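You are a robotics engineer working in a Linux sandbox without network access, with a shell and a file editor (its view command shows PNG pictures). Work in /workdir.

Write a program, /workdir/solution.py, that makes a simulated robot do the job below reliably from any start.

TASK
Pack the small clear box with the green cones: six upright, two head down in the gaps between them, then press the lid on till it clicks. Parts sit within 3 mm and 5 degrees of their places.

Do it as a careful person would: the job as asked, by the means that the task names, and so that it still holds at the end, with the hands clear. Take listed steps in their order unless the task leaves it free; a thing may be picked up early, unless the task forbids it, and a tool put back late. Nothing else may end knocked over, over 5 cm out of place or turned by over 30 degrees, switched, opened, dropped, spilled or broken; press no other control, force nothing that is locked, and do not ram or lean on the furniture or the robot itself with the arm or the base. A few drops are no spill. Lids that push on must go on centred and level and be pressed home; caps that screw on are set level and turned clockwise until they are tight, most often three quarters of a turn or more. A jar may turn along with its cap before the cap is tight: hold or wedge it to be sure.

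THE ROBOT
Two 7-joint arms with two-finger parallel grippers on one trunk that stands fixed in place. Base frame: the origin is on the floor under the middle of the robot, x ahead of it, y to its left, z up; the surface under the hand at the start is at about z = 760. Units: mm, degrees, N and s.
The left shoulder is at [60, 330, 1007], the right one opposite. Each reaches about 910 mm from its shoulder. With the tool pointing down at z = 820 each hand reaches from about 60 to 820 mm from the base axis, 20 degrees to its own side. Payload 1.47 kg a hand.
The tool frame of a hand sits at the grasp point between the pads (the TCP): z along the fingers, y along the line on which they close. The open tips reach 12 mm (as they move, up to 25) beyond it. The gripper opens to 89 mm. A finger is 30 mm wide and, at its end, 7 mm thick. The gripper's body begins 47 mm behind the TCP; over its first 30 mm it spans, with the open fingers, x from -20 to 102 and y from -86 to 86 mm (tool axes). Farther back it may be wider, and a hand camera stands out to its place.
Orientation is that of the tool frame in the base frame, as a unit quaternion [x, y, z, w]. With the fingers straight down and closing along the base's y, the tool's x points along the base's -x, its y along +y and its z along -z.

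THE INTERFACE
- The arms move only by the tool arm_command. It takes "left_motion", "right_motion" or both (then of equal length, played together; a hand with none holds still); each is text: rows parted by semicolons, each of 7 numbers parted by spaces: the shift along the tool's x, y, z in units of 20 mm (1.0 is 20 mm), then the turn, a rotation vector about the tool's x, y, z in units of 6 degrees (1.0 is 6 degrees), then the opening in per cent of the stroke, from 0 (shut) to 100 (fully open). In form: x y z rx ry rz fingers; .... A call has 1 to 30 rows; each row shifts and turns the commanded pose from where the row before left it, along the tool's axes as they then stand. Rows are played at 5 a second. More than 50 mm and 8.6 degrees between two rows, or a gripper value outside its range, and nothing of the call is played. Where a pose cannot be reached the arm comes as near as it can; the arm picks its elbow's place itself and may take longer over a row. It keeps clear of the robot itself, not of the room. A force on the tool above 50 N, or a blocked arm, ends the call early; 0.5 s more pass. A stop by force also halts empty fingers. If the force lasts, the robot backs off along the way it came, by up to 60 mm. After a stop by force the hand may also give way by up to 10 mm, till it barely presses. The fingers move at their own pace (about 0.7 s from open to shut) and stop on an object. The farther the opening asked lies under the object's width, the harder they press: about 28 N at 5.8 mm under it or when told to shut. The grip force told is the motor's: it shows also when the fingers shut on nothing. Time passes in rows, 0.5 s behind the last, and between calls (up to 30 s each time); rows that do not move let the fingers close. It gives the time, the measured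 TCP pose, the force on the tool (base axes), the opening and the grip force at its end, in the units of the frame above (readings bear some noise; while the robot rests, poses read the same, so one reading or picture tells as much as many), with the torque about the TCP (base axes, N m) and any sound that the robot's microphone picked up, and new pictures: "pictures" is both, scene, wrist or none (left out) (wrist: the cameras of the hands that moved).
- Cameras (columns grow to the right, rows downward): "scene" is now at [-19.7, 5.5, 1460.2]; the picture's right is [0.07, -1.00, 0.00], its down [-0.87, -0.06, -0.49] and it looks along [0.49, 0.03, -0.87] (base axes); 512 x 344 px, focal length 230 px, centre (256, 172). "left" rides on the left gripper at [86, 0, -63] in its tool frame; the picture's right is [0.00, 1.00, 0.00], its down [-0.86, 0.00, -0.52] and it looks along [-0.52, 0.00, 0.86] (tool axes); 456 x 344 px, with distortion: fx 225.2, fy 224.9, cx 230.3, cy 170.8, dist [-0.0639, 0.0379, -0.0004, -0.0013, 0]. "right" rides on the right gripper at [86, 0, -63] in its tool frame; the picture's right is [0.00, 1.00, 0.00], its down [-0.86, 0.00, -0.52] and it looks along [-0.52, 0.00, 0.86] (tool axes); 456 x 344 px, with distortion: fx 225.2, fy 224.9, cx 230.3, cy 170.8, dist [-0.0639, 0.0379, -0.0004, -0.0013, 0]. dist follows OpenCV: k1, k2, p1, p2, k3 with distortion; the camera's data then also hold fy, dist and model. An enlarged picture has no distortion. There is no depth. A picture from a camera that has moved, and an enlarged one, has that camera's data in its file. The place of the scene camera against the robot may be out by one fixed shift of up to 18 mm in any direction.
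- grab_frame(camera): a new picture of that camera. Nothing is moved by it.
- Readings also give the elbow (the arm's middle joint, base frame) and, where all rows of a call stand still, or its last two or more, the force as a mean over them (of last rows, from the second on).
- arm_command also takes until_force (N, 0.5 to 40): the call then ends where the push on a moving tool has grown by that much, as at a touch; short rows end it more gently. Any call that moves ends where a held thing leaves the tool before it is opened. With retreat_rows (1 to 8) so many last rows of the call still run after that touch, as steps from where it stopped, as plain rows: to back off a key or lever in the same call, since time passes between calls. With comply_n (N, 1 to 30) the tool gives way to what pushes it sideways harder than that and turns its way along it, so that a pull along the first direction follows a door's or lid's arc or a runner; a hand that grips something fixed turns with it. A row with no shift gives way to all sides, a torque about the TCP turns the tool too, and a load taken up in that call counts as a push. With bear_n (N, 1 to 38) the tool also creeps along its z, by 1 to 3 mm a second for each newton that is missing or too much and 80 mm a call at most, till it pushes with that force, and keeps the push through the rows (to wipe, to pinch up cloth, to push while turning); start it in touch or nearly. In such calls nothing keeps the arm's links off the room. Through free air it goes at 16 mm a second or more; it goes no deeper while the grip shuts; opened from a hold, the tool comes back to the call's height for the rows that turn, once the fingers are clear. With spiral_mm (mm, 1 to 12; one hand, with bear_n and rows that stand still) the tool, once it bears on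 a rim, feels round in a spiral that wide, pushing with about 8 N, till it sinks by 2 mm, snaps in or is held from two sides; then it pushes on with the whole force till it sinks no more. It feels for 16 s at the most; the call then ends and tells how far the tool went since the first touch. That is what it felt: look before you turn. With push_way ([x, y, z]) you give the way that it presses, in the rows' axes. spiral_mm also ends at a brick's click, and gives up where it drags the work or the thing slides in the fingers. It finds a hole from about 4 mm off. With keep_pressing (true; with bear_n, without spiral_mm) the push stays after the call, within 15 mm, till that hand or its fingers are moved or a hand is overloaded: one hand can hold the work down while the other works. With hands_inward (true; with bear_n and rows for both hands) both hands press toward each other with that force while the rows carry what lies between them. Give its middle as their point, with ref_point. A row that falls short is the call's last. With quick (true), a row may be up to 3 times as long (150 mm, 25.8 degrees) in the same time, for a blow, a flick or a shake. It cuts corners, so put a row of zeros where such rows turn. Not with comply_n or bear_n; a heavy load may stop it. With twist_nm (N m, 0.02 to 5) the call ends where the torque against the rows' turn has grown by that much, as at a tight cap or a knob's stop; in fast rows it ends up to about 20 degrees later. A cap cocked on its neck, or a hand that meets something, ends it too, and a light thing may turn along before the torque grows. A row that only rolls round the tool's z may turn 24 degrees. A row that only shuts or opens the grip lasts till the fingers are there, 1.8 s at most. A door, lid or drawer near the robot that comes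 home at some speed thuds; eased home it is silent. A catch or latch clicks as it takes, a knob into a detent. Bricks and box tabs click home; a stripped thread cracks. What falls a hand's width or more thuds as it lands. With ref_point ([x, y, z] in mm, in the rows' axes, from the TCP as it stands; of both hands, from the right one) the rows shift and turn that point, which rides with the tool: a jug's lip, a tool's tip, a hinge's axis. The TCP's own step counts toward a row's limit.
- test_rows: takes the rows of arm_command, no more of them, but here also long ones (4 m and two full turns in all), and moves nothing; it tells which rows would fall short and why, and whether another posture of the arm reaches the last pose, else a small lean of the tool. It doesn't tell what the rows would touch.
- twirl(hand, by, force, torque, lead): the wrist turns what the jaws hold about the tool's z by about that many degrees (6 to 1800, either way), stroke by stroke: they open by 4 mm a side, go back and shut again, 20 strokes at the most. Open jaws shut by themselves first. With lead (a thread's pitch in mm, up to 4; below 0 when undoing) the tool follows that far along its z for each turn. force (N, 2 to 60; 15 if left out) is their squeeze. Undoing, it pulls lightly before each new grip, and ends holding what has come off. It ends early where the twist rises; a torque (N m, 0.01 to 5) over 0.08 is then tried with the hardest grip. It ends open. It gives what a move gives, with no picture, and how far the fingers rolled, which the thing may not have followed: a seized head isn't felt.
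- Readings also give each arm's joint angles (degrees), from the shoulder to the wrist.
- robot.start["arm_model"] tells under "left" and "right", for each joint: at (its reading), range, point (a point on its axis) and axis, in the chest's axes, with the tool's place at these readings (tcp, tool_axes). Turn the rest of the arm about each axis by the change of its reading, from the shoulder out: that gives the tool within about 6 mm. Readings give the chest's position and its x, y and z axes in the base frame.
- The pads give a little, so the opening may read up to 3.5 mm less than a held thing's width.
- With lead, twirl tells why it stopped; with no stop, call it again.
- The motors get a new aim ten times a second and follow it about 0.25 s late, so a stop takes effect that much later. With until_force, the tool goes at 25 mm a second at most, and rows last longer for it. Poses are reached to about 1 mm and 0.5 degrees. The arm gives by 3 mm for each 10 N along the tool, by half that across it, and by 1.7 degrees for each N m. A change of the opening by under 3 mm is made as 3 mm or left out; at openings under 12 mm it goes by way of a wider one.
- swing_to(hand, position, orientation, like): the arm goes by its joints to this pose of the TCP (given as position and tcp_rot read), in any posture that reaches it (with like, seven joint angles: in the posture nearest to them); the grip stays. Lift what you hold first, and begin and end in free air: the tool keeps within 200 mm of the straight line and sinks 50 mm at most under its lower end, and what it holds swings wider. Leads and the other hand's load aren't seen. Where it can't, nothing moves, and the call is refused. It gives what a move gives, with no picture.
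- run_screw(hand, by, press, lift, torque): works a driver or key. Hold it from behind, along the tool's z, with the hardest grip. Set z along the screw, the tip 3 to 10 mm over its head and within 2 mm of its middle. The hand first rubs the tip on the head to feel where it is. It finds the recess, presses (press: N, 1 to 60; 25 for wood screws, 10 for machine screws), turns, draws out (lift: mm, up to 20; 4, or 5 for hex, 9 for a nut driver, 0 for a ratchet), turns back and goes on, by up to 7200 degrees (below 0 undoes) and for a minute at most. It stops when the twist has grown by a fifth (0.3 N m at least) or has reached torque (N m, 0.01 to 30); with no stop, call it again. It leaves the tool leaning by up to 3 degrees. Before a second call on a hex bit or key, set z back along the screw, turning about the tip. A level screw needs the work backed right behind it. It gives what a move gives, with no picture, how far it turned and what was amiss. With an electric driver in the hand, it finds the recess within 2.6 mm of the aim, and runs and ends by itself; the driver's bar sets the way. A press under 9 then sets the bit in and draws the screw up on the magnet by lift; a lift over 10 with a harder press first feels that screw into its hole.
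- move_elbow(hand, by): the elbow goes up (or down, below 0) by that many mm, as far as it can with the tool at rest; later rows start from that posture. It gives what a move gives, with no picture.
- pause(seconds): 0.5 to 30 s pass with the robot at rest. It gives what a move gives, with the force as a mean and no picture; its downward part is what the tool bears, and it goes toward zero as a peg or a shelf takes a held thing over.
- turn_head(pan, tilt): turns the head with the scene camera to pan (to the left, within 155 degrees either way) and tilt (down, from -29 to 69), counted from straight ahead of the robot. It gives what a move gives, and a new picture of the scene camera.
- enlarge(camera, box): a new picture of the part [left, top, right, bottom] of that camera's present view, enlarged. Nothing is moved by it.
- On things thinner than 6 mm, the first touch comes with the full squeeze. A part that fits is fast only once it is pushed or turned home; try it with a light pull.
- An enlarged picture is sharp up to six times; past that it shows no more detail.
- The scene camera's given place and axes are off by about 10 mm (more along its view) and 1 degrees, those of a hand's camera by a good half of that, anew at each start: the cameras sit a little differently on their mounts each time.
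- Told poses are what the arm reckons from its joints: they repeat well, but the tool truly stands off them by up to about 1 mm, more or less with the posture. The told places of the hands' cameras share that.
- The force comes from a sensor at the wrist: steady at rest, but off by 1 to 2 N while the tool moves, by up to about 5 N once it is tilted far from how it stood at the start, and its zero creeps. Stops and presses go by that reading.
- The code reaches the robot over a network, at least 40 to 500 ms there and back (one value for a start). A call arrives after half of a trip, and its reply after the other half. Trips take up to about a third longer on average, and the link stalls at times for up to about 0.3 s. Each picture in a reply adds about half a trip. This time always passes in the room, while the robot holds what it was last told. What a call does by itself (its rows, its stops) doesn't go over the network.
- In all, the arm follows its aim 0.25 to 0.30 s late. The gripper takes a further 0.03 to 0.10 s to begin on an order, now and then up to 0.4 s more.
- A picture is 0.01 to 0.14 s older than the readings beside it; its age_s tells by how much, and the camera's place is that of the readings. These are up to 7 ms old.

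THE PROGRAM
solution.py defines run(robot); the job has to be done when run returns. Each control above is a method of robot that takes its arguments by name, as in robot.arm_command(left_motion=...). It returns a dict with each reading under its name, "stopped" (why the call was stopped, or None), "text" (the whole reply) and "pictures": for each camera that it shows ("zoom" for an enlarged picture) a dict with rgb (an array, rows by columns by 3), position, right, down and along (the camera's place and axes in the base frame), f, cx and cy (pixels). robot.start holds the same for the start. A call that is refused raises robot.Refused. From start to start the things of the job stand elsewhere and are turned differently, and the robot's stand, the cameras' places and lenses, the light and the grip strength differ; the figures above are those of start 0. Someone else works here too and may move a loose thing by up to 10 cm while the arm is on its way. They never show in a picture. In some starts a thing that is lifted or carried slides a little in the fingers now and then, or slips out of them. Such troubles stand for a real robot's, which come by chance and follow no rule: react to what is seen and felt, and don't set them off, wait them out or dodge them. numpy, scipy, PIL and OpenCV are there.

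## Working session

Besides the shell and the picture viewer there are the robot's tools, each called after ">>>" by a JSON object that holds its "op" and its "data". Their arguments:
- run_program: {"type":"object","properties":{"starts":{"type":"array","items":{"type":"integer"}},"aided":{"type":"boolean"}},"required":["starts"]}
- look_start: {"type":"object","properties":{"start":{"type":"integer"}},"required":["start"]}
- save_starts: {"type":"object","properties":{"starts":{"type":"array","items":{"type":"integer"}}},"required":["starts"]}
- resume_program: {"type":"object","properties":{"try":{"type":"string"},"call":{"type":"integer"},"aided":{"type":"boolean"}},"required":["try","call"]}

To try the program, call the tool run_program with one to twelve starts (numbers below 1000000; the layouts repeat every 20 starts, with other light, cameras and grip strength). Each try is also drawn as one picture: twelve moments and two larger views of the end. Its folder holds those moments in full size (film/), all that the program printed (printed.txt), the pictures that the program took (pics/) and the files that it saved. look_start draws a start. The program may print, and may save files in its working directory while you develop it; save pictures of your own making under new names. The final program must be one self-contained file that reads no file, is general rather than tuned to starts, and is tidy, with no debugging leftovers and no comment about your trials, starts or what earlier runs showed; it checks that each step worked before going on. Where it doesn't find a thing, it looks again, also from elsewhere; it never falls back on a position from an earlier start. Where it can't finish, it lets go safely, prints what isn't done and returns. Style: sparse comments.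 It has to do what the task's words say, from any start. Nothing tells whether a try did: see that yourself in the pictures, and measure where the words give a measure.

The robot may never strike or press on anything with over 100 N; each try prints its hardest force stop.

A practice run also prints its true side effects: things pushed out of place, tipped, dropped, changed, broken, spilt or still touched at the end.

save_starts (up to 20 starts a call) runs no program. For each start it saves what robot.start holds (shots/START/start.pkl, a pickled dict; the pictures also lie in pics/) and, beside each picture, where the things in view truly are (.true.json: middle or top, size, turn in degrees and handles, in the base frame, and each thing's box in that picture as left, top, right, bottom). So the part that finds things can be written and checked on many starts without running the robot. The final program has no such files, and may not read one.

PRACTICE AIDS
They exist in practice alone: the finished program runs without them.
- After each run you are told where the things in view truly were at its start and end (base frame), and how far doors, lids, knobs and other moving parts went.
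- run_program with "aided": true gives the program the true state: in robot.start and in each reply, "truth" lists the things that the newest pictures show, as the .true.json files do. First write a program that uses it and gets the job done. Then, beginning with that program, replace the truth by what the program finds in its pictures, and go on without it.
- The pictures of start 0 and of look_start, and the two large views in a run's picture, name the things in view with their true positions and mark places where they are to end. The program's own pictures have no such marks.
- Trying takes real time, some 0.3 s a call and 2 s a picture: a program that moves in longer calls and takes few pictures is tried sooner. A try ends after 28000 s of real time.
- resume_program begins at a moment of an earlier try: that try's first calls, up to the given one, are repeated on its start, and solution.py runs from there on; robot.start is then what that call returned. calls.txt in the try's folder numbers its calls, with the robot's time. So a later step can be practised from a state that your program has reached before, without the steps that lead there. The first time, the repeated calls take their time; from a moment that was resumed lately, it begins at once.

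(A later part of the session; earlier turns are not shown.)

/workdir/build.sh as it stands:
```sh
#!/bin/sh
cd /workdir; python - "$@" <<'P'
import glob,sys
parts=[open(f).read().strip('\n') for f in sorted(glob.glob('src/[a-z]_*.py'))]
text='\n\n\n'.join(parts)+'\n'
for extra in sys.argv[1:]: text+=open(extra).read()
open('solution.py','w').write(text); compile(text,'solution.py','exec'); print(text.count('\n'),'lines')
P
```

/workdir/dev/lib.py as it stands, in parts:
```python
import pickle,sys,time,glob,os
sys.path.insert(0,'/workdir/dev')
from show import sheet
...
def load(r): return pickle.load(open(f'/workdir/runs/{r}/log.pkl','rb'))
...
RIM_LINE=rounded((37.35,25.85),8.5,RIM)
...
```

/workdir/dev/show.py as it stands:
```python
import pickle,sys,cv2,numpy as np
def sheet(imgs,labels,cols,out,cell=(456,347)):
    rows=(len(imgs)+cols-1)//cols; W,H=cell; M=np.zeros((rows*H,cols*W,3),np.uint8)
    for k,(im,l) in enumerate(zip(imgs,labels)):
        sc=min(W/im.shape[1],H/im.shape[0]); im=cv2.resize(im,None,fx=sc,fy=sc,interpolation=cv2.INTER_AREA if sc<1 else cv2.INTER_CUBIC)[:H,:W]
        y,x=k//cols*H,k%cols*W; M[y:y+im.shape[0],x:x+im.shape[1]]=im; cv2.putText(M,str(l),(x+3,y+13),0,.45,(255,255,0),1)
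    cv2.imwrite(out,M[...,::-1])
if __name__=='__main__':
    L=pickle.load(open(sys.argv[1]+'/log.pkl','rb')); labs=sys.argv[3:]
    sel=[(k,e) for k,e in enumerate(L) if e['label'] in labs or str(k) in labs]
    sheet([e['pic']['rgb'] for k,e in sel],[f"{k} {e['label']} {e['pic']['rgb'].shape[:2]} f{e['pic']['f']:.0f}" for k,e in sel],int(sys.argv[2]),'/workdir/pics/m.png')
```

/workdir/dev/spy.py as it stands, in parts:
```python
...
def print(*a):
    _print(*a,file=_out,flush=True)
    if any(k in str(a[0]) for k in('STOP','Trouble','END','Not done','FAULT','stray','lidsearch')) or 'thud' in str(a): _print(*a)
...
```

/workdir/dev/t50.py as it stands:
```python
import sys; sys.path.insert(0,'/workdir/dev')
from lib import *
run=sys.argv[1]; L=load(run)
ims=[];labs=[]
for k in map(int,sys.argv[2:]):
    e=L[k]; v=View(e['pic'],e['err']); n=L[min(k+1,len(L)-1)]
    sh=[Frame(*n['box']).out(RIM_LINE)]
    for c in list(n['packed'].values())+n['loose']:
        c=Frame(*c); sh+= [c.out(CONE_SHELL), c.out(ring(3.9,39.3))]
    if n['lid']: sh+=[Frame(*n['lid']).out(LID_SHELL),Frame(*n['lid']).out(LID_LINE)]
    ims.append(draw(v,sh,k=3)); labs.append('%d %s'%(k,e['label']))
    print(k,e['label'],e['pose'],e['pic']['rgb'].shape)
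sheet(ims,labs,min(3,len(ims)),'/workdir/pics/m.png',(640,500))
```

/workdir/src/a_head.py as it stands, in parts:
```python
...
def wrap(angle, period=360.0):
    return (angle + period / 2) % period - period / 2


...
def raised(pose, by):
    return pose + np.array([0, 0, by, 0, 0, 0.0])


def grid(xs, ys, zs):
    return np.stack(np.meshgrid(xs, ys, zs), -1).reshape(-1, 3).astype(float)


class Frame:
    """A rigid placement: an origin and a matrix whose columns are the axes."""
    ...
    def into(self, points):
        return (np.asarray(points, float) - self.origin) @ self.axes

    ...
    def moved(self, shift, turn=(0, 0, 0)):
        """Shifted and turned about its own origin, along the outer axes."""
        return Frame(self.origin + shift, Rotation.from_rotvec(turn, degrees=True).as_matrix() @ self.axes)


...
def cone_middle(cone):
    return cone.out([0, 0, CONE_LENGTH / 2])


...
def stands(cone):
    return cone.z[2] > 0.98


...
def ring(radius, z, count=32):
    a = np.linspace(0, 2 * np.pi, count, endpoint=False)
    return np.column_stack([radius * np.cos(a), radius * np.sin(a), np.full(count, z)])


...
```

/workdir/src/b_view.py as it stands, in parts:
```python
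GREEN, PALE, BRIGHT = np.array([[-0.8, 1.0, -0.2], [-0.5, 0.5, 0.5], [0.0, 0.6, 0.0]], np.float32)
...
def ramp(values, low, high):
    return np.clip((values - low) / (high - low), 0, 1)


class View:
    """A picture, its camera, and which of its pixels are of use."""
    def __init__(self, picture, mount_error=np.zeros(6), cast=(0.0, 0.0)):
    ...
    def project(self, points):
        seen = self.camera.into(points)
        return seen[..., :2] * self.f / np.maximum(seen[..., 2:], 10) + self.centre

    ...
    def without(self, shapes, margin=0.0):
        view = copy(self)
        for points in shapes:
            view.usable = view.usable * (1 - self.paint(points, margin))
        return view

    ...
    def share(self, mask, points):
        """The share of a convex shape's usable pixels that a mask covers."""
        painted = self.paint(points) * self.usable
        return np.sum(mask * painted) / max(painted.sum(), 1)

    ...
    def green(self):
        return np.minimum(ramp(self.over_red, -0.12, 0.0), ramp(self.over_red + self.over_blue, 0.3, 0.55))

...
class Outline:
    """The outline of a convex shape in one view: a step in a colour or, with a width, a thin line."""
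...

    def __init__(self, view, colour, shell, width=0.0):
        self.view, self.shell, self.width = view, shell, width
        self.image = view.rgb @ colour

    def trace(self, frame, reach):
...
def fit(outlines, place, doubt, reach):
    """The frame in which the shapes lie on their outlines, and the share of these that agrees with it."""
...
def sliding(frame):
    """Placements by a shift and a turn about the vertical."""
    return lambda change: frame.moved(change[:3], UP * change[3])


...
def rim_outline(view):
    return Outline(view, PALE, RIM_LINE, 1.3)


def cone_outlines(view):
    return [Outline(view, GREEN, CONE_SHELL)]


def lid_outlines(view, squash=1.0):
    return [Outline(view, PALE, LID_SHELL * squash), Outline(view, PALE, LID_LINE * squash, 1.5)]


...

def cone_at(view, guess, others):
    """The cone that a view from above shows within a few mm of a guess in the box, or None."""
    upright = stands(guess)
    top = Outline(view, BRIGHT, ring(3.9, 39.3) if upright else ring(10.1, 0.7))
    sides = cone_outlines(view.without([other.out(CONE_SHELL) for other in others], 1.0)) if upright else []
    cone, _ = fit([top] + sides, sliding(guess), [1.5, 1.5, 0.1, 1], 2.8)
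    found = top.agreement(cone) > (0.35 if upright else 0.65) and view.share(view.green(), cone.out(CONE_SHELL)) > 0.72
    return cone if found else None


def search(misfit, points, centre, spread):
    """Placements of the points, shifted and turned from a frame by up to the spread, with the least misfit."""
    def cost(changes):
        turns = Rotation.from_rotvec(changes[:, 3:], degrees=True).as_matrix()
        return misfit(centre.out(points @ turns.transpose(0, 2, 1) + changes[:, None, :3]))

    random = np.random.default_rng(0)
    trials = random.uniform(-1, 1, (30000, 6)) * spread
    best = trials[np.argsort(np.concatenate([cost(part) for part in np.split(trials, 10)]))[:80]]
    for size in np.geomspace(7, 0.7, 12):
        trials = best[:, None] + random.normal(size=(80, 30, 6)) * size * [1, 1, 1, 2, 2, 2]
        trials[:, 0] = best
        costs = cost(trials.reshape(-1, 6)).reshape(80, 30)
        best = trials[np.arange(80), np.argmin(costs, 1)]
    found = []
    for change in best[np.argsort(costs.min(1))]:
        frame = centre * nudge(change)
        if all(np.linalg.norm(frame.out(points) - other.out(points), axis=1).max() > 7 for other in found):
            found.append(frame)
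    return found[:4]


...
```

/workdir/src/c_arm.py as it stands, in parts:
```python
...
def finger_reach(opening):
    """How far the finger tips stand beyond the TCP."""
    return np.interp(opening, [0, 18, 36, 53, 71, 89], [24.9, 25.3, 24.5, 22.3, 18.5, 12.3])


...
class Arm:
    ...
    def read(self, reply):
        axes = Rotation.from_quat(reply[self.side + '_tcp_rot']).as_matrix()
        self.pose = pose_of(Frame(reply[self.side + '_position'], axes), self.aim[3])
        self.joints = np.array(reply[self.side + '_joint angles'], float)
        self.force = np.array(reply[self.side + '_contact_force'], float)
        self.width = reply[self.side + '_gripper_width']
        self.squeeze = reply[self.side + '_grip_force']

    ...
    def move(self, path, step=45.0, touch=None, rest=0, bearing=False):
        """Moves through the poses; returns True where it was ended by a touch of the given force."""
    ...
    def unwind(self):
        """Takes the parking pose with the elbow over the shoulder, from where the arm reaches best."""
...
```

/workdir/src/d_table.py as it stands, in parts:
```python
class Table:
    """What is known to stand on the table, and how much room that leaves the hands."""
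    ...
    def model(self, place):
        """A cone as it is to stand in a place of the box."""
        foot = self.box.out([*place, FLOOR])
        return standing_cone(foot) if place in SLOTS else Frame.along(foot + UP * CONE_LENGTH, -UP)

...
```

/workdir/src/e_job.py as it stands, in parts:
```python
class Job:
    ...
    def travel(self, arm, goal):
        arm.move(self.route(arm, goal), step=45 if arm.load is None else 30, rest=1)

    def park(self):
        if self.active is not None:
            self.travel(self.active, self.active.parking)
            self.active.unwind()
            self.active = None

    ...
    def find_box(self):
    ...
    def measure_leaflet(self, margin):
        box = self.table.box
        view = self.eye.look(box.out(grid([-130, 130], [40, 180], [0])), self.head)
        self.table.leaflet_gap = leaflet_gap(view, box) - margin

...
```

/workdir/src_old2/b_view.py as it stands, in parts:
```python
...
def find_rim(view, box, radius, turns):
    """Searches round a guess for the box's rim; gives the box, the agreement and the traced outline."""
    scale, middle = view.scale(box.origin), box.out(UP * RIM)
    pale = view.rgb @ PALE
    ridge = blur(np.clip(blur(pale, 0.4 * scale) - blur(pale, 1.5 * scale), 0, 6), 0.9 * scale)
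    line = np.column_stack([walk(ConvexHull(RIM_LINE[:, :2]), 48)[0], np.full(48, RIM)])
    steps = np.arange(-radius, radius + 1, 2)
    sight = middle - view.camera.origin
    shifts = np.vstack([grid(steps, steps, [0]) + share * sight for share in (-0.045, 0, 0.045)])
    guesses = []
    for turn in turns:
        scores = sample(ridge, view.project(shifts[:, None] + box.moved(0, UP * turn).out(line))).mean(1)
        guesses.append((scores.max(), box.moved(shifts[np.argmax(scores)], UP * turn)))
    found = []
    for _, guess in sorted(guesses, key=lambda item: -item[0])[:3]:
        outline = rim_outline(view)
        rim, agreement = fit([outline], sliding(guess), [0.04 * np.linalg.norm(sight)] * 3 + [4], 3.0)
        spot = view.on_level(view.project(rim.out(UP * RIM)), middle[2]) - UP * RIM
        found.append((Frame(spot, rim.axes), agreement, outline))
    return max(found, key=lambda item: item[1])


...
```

>>> {"op": "resume_program", "data": {"try": "015_start11", "call": 48, "aided": true}}

```text
start 11: the program ran to its end; ended at 86 s after 11 calls; force stops 0; side effects: trial cone is still touched; picture: runs/018_start11/film.png
truly, at the start (base frame, mm): green incense cone middle [589.0, 10.0, 780.0], turned 93.0 degrees; green incense cone middle [546.0, 82.0, 780.0], turned 146.0 degrees; green incense cone middle [573.0, 131.0, 780.0], turned -152.0 degrees; green incense cone middle [498.0, 126.0, 780.0], turned -162.0 degrees; green incense cone middle [625.0, 129.0, 780.0], turned -88.0 degrees; green incense cone middle [604.0, 215.0, 780.0], turned -60.0 degrees; green incense cone middle [635.0, -103.0, 767.0], turned 130.0 degrees; green incense cone middle [685.0, -83.0, 767.0], turned 110.0 degrees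; raised clear lid middle [768.0, -93.0, 770.0], turned -58.0 degrees; small clear box middle [678.0, 59.0, 783.0], turned -58.0 degrees
truly, at the end (base frame, mm): green incense cone middle [508.0, 24.0, 780.0], turned 98.0 degrees; green incense cone middle [546.0, 82.0, 780.0], turned 146.0 degrees; green incense cone middle [573.0, 131.0, 780.0], turned -152.0 degrees; green incense cone middle [498.0, 126.0, 780.0], turned -162.0 degrees; green incense cone middle [676.0, 83.0, 790.0], turned -88.0 degrees; green incense cone middle [604.0, 215.0, 780.0], turned -60.0 degrees; green incense cone middle [635.0, -103.0, 767.0], turned 130.0 degrees; green incense cone middle [685.0, -83.0, 767.0], turned 110.0 degrees; raised clear lid middle [768.0, -93.0, 770.0], turned -58.0 degrees; small clear box middle [679.0, 59.0, 783.0], turned -58.0 degrees; packing leaflet middle [817.0, 146.0, 893.0], turned -58.0 degrees
start [676.   83.5 827.6] [-0.4  0.1  0.4] [-0.01 -0.04  0.  ] 9.6 stopped in row 6 (left hand): the force on the tool changed by as much as was asked; the commanded pose now lies on the row's line, as far along as the tool got
[('green incense cone', [675.0, 83.0, 790.0], 1, [770.0, 810.0]), ('small clear box', [678.0, 59.0, 783.0], 0, [768.0, 798.0]), ('packing leaflet', [817.0, 146.0, 893.0], 0, [760.0, 1025.0])]
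0 [676.2  83.6 827.6] [-1.4  0.   3. ] [-0.02  0.   -0.01] 9.6 None
1 [676.5  83.5 827.6] [-2.   0.6  4.3] [-0.02  0.01  0.  ] 9.6 None
2 [676.9  83.2 827.6] [-2.8  1.1  7.1] [-0.05  0.06 -0.01] 9.6 None
3 [676.8  83.2 827.6] [-2.5  1.2  8.2] [-0.02  0.03  0.  ] 9.6 None
4 [676.9  83.2 827.6] [-3.8  1.9 11. ] [-0.01  0.09 -0.01] 9.6 None
5 [677.1  83.1 827.7] [-4.3  2.  12.3] [ 0.02  0.11 -0.01] 9.6 None
[('green incense cone', [676.0, 83.0, 790.0], 1, [770.0, 810.0]), ('small clear box', [679.0, 59.0, 783.0], 0, [768.0, 798.0]), ('packing leaflet', [817.0, 146.0, 893.0], 0, [760.0, 1025.0])]
```

```bash
cd /workdir && sed -n 1,30p runs/016_start9/calls.txt | tail -22 && python dev/t50.py 016_start9 23 >/dev/null && python - <<'E'
import pickle,cv2,numpy as np
L=pickle.load(open('/workdir/runs/016_start9/log.pkl','rb'))
print([(k,e['label'],e['n']) for k,e in enumerate(L)][:20]); print(L[17]['box'])
E
```

```text
9 16.1 s arm_command
10 16.4 s enlarge
11 17.0 s test_rows
12 23.5 s arm_command
13 23.8 s enlarge
14 24.3 s test_rows
15 30.9 s arm_command
16 31.3 s enlarge
17 31.9 s test_rows
18 36.4 s arm_command
19 36.7 s enlarge
20 37.2 s test_rows
21 41.4 s arm_command
22 41.7 s enlarge
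23 42.3 s test_rows
24 48.8 s arm_command
25 49.1 s enlarge
26 54.9 s arm_command
27 55.9 s swing_to
28 56.2 s enlarge
29 56.6 s enlarge
30 57.8 s enlarge
[(0, 'find_box', 5), (1, 'find_box', 6), (2, 'measure_leaflet', 7), (3, 'calibrate', 10), (4, 'calibrate', 13), (5, 'calibrate', 16), (6, 'calibrate', 19), (7, 'calibrate', 22), (8, 'calibrate', 25), (9, 'measure_leaflet', 28), (10, 'survey', 29), (11, 'survey', 30), (12, 'survey', 31), (13, 'survey', 32), (14, 'survey', 33), (15, 'survey', 34), (16, 'sweep', 37), (17, 'sweep', 40), (18, 'take_cone', 43), (19, 'lift', 49)]
(array([419.24806521,  78.73722658, 759.0541061 ]), array([[ 0.20590551,  0.97857188,  0.        ],
       [-0.97857188,  0.20590551,  0.        ],
       [ 0.        ,  0.        ,  1.        ]]))
```

```bash
cd /workdir && cat > dev/probe2.py <<'E'


def run(robot):
    np.set_printoptions(precision=2,suppress=True)
    job=Job(robot); job.park()
    for a in job.arms: a.move([a.parking]); a.unwind()
    job.find_box(); job.measure_leaflet(10); job.use(job.arms[0]); arm=job.active; T=job.table; B=T.box
    arm.opening=16.0
    def P(u,h,yaw): return np.array([*B.out([u,10,h+finger_reach(16)]),yaw,0,0])
    for name,yaw,half in (('y',B.yaw+90,8+7),('x1',B.yaw+180,15),('x2',B.yaw,15)):
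        u0=-53-half
        job.travel(arm,P(u0,70,yaw)); arm.move([P(u0+5,26,yaw)],step=10)
        arm.move([P(u0+5,12,yaw)],step=1,touch=2.5); top=arm.pose[2]; print(name,'width',arm.width,'top',B.into(arm.pose[:3]),arm.force)
        arm.move([P(u0+5,24,yaw)]); arm.move([P(u0-4,24,yaw)]); arm.move([P(u0-4,15.5,yaw)],step=3,rest=1)
        arm.move([P(u0+5,15.5,yaw)],step=0.6,touch=2.0); wall=B.into(arm.pose[:3])[0]; print('wall',wall,'expected',u0,arm.force)
        arm.move([P(u0-4,15.5,yaw)])
        for d in ((1,2,3,4,5,6,7,8,10,12) if name=='y' else (1,2,3.5,5)):
            arm.move([P(wall-d,21,yaw)],step=10,rest=1)
            t=arm.move([P(wall-d,1.5,yaw)],step=1.2,touch=2.5)
            print(' d %.1f'%(wall-B.into(arm.pose[:3])[0]),'touch',t,'depth %.1f'%(top-arm.pose[2]),arm.force)
            arm.move([raised(arm.aim,20)],step=10)
    job.park()
E
./build.sh dev/probe2.py
```

```text
1753 lines
```

>>> {"op": "run_program", "data": {"starts": [9], "aided": true}}

```text
start 9: the program crashed; ended at 179 s after 85 calls; force stops 0; side effects: none; picture: runs/019_start9/film.png
truly, at the start (base frame, mm): green incense cone middle [251.0, 121.0, 780.0], turned 91.0 degrees; green incense cone middle [313.0, 104.0, 780.0], turned 137.0 degrees; green incense cone middle [309.0, 150.0, 780.0], turned -155.0 degrees; green incense cone middle [333.0, 208.0, 780.0], turned -140.0 degrees; green incense cone middle [320.0, 49.0, 780.0], turned -126.0 degrees; green incense cone middle [390.0, 222.0, 780.0], turned -90.0 degrees; green incense cone middle [324.0, -59.0, 767.0], turned 110.0 degrees; green incense cone middle [378.0, -57.0, 767.0], turned 90.0 degrees; raised clear lid middle [468.0, -37.0, 770.0], turned -80.0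 degrees; packing leaflet middle [602.0, 120.0, 893.0], turned -77.0 degrees; small clear box middle [419.0, 79.0, 783.0], turned -78.0 degrees; short incense cone middle [798.0, -274.0, 819.0], turned 99.0 degrees; short incense cone middle [815.0, -230.0, 824.0], turned 73.0 degrees; short incense cone middle [813.0, -244.0, 811.0], turned 122.0 degrees; short incense cone middle [817.0, -280.0, 817.0], turned -54.0 degrees; short incense cone middle [837.0, -219.0, 807.0], turned 70.0 degrees
truly, at the end (base frame, mm): green incense cone middle [251.0, 121.0, 780.0], turned 91.0 degrees; green incense cone middle [313.0, 104.0, 780.0], turned 137.0 degrees; green incense cone middle [309.0, 150.0, 780.0], turned -155.0 degrees; green incense cone middle [333.0, 208.0, 780.0], turned -140.0 degrees; green incense cone middle [320.0, 49.0, 780.0], turned -126.0 degrees; green incense cone middle [390.0, 222.0, 780.0], turned -90.0 degrees; green incense cone middle [324.0, -59.0, 767.0], turned 110.0 degrees; green incense cone middle [378.0, -57.0, 767.0], turned 90.0 degrees; raised clear lid middle [468.0, -37.0, 770.0], turned -80.0 degrees; small clear box middle [419.0, 79.0, 783.0], turned -78.0 degrees; packing leaflet middle [602.0, 120.0, 893.0], turned -77.0 degrees
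y width 15.7 top [-62.22  10.05  43.02] [-0.3  0.2  0.4]
wall -66.19701915059322 expected -68 [-0.6  1.2  0. ]
 d 0.7 touch True depth 8.0 [-0.2  0.2  0.3]
 d 1.7 touch True depth 7.8 [-0.2  0.3  0.3]
 d 3.0 touch True depth 7.9 [-0.1  0.2  0.1]
 d 4.2 touch True depth 7.9 [-0.4  0.4  0.6]
 d 4.9 touch True depth 7.8 [-0.1  0.2  0.4]
 d 5.6 touch True depth 7.8 [-0.3  0.1  0.3]
 d 7.2 touch False depth 15.9 [-0.1  0.   0.2]
 d 8.3 touch False depth 16.5 [-0.2 -0.1  0. ]
 d 10.4 touch True depth 17.0 [-0.1  0.1  0.3]
 d 12.0 touch False depth 16.4 [-0.3 -0.3  0.2]
x1 width 15.7 top [-63.02  10.11  43.12] [-0.4  0.1  0.5]
wall -65.96467902765903 expected -68 [-0.5  0.6  0. ]
 d 0.8 touch False depth 15.1 [-0.3 -0.2  0.2]
 d 2.1 touch False depth 14.8 [-0.3 -0.3  0.3]
 d 3.6 touch False depth 16.3 [-0.4 -0.2  0.3]
 d 4.9 touch False depth 15.7 [-0.2 -0.2  0. ]
Traceback (most recent call last):
  File "solution.py", line 1743, in run
    job.travel(arm,P(u0,70,yaw)); arm.move([P(u0+5,26,yaw)],step=10)
                                  ~~~~~~~~^^^^^^^^^^^^^^^^^^^^^^^^^^
  File "solution.py", line 786, in move
    raise Trouble(f'the {self.side} arm did not get through: {why or "out of reach"}')
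<run_path>.Trouble: the left arm did not get through: out of reach
```

```bash
cd /workdir && cat > dev/t51.py <<'E'
import sys; sys.path.insert(0,'/workdir/dev')
from lib import *
ims=[];labs=[]
for run,ks in (('016_start5',(50,59,60)),('016_start9',(125,126,127))):
    L=load(run)
    for k in ks:
        e=L[k]; v=View(e['pic'],e['err']); box=Frame(*e['box'])
        P=v.project(box.out(grid([-55,55],[-45,45],[0,50]))); lo=np.maximum(P.min(0),0).astype(int); hi=P.max(0).astype(int)
        c=lambda im: cv2.resize(np.clip(im,0,255).astype(np.uint8)[lo[1]:hi[1],lo[0]:hi[0]],None,fx=2,fy=2)
        g=lambda m: np.repeat((m*255)[...,None],3,2)
        s=v.over_red+v.over_blue
        ims+=[c(v.rgb),c(g(v.green())),c(g(ramp(s,-.1,.5)*ramp(v.over_red,-.12,-.02))),c(g(ramp(v.over_red,-.15,.25)))]; labs+=[f'{run} {k}','green','sum','red']
sheet(ims,labs,4,'/workdir/pics/m.png',(420,300))
E
python dev/t51.py
```

```text
(no output)
```

View /workdir/pics/m.png

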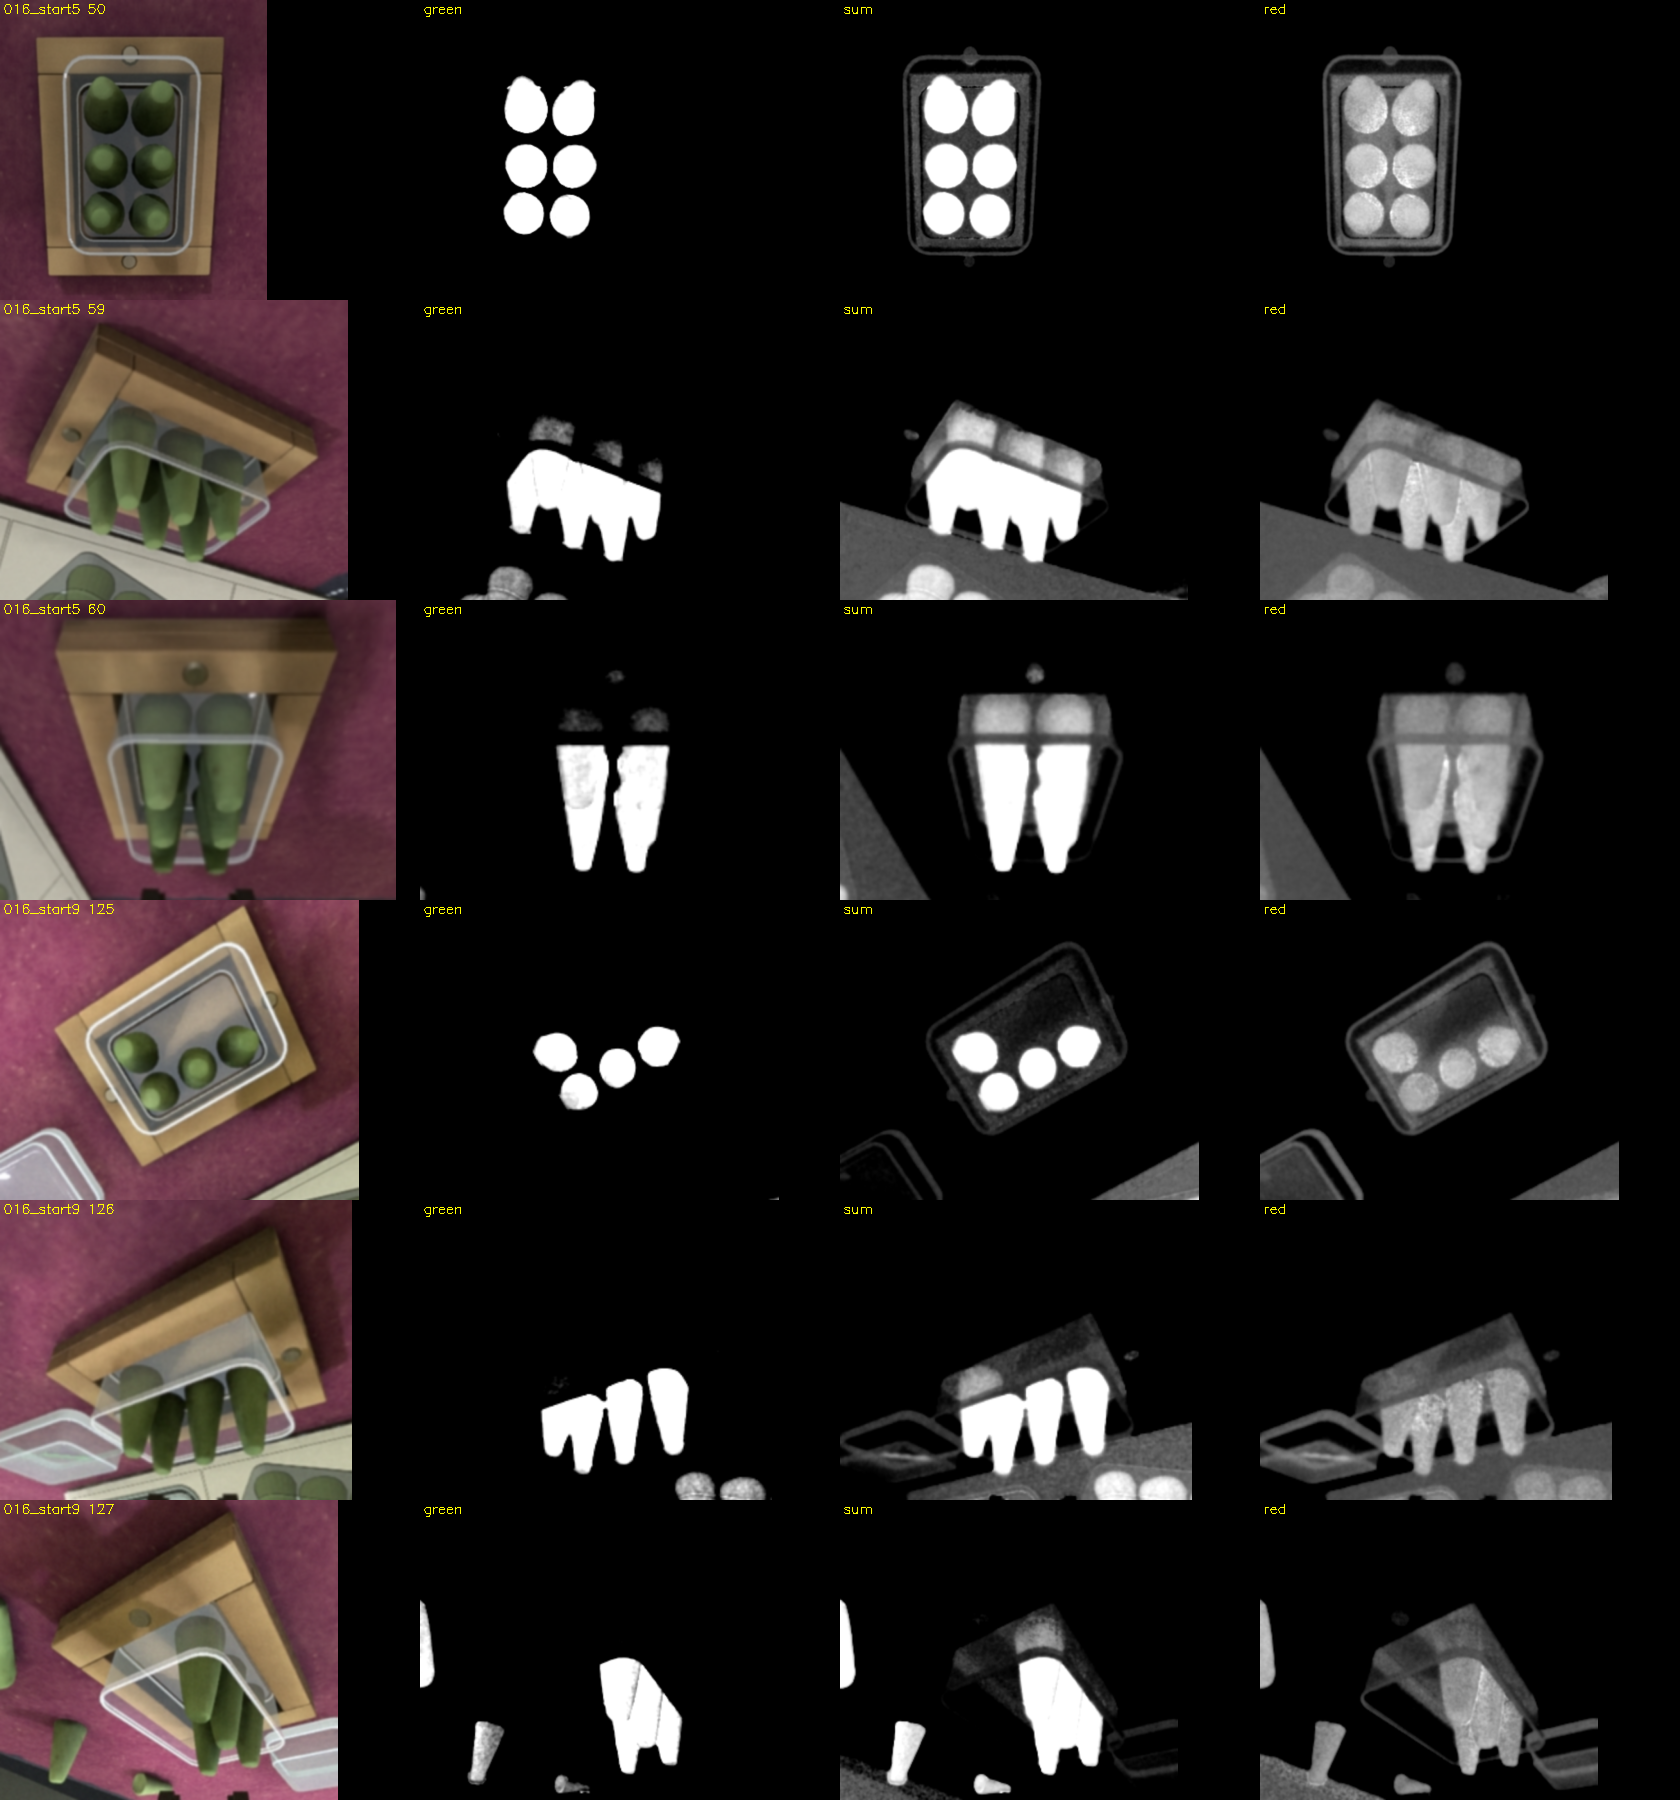

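```bash
cd /workdir && python - <<'E'
import re
p='src/b_view.py'; s=open(p).read()
s=s.replace('''    def __init__(self, view, colour, shell, width=0.0):
        self.view, self.shell, self.width = view, shell, width
        self.image = view.rgb @ colour
''','''    def __init__(self, view, image, shell, width=0.0):
        self.view, self.image, self.shell, self.width = view, image, shell, width
''')
s=s.replace("Outline(view, PALE, RIM_LINE, 1.3)","Outline(view, view.rgb @ PALE, RIM_LINE, 1.3)")
s=s.replace("[Outline(view, GREEN, CONE_SHELL)]","[Outline(view, view.rgb @ GREEN, CONE_SHELL)]")
s=s.replace("    return [Outline(view, PALE, LID_SHELL * squash), Outline(view, PALE, LID_LINE * squash, 1.5)]",
"    pale = view.rgb @ PALE\n    return [Outline(view, pale, LID_SHELL * squash), Outline(view, pale, LID_LINE * squash, 1.5)]")
a=s.index('def cone_at('); b=s.index('def search(')
s=s[:a]+'''def cone_at(view, guess, others):
    """The cone that a view from above shows within a few mm of a guess in the box, or None."""
    green, upright = view.green(), stands(guess)
    if view.share(green, guess.out(CONE_SHELL)) < 0.5:
        return None
    outlines = [Outline(view, view.rgb @ BRIGHT + 20 * green, ring(3.9, 39.3) if upright else ring(10.1, 0.7))]
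    if upright:
        clear = view.without([other.out(CONE_SHELL) for other in others], 0.6)
        outlines.append(Outline(clear, 50 * ramp(view.over_red + view.over_blue, 0.15, 0.6), CONE_SHELL))
    fits = [fit(outlines, sliding(guess.moved(shift)), [1.5, 1.5, 0.1, 1], 1.8) for shift in ring(1.6, 0, 5)]
    cone, agreement = max(fits, key=lambda item: item[1])
    cone_at.last = agreement, view.share(green, cone.out(CONE_SHELL))
    return cone if agreement > 0.5 and view.share(green, cone.out(CONE_SHELL)) > 0.8 else None


'''+s[b:]
open(p,'w').write(s)
E
cat > dev/t52.py <<'E'
import sys; sys.path.insert(0,'/workdir/dev')
from lib import *
rows=[]
for d in sorted(sum([glob.glob('/workdir/runs/'+g) for g in sys.argv[1:]],[])):
    run=os.path.basename(d)
    if not os.path.exists(d+'/log.pkl'): continue
    L=load(run); t0=time.time(); n=0; out=[]
    for k,e in enumerate(L):
        if e['label']!='inspect' or n>11: continue
        n+=1
        v=View(e['pic'],e['err']); T=Table(); T.box=Frame(*e['box'])
        if abs(wrap(T.box.yaw,360))>100: pass
        T.box,ag=fit([rim_outline(v)],sliding(T.box),[2,2,.5,2],3.5)
        tr=[T.box.into(t['centre']) for t in e['truth'] if 'green' in t['name']]; tl=[t['tilt'] for t in e['truth'] if 'green' in t['name']]
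        line=[]
        for place in GAPS+SLOTS:
            others=[T.model(o) for o in SLOTS if o!=place]+list(T.packed.values()); cone_at.last=(0,0)
            c=cone_at(v,T.model(place),others)
            i=np.argmin([np.linalg.norm(p-[*place,29.5]) for p in tr]); there=np.linalg.norm(tr[i]-[*place,29.5])<4.5
            if c is not None: T.packed[place]=c
            err=T.box.into(cone_middle(c))[:2]-tr[i][:2] if c is not None and there else [np.nan]*2
            rows.append((place in SLOTS,there,c is not None,*cone_at.last,*err))
            if there!=(c is not None) or np.linalg.norm(err)>1.5: print(run,k,place,'there',there,'found',c is not None,np.array(cone_at.last),err,tl[i])
    print(run,n,'%.1fs each'%((time.time()-t0)/max(n,1)))
R=np.array(rows,float)
for up in(1,0):
    for there in(1,0):
        m=(R[:,0]==up)&(R[:,1]==there)
        print('up',up,'there',there,m.sum(),'ag',np.percentile(R[m,3],[0,2,10,50,98,100]),'share',np.percentile(R[m,4],[0,2,50,98,100]),'err',np.nanstd(R[m,5:],0) if there else '')
E
python dev/t52.py '016*' '015_start1[2356]' '015_start[47]' '014_start[128]'
```

```text
014_start1 27 (23.0, 11.5) there True found True [0.86 0.9 ] [1.43 0.81] 0
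014_start1 31 (23.0, 11.5) there True found True [0.81 0.89] [1.32 0.75] 0
014_start1 35 (23.0, 11.5) there True found True [0.89 0.9 ] [1.64 0.58] 0
014_start1 35 (0.0, -11.5) there True found True [0.88 0.89] [ 2.05 -0.1 ] 0
014_start1 39 (23.0, 11.5) there True found True [0.82 0.89] [1.46 0.68] 0
014_start1 39 (23.0, -11.5) there True found True [0.92 0.92] [1.56 0.5 ] 0
014_start1 43 (23.0, 11.5) there True found True [0.83 0.89] [1.42 0.55] 0
014_start1 43 (23.0, -11.5) there True found True [0.9 0.9] [1.46 0.37] 0
014_start1 43 (0.0, -11.5) there True found True [0.79 0.91] [1.8  0.25] 0
014_start1 43 (-23.0, -11.5) there True found True [0.86 0.92] [1.58 0.22] 0
014_start1 47 (-11.5, 0.0) there True found True [1.   0.97] [ 1.55 -0.  ] 180
014_start1 47 (11.5, 0.0) there True found True [0.98 0.96] [1.51 1.07] 180
014_start1 47 (23.0, 11.5) there True found True [0.79 0.91] [1.54 0.61] 0
014_start1 47 (23.0, -11.5) there True found True [0.9  0.94] [1.9 0.6] 0
014_start1 47 (0.0, -11.5) there True found True [0.85 0.94] [1.95 0.49] 0
014_start1 47 (-23.0, -11.5) there True found True [0.88 0.93] [1.62 0.37] 0
014_start1 8 0.6s each
014_start2 23 (-23.0, 11.5) there True found True [0.9  0.87] [-1.49  0.57] 0
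014_start2 27 (-23.0, 11.5) there True found True [0.93 0.87] [-1.43  0.75] 0
014_start2 39 (-23.0, 11.5) there True found True [0.88 0.86] [-1.45  0.55] 0
014_start2 8 0.6s each
014_start8 8 0.6s each
015_start12 8 0.6s each
015_start13 8 0.6s each
015_start15 19 (-23.0, 11.5) there True found True [0.88 0.84] [0.14 1.65] 0
015_start15 27 (0.0, 11.5) there True found True [0.92 0.88] [0.49 1.63] 0
015_start15 31 (0.0, 11.5) there True found True [0.89 0.87] [0.57 1.56] 0
015_start15 35 (0.0, 11.5) there True found True [0.9  0.88] [0.42 1.59] 0
015_start15 39 (0.0, 11.5) there True found True [0.9  0.88] [0.31 1.85] 0
015_start15 39 (0.0, -11.5) there True found True [0.88 0.87] [0.24 1.5 ] 0
015_start15 43 (0.0, 11.5) there True found True [0.92 0.92] [0.1  1.58] 0
015_start15 47 (0.0, 11.5) there True found True [0.92 0.93] [0.23 1.64] 0
015_start15 47 (0.0, -11.5) there True found True [0.93 0.88] [0.28 1.56] 0
015_start15 47 (-23.0, -11.5) there True found True [0.86 0.91] [-0.24  1.53] 0
015_start15 8 0.6s each
015_start16 8 0.6s each
015_start4 8 0.6s each
015_start7 6 0.2s each
016_start5 91 (-23.0, 11.5) there True found True [0.95 0.89] [-1.57 -0.34] 0
016_start5 91 (0.0, -11.5) there True found True [0.92 0.89] [-1.21 -1.08] 0
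016_start5 12 0.7s each
016_start9 12 0.4s each
up 1 there 1 363 ag [0.66 0.74 0.79 0.88 0.97 1.  ] share [0.84 0.85 0.89 0.94 0.96] err [0.66 0.54]
up 1 there 0 201 ag [0. 0. 0. 0. 0. 0.] share [0. 0. 0. 0. 0.] err 
up 0 there 1 24 ag [0.93 0.95 0.97 0.99 1.   1.  ] share [0.92 0.93 0.97 0.98 0.99] err [0.63 0.46]
up 0 there 0 164 ag [0.   0.   0.   0.   0.23 0.24] share [0.   0.   0.   0.61 0.64] err 
```

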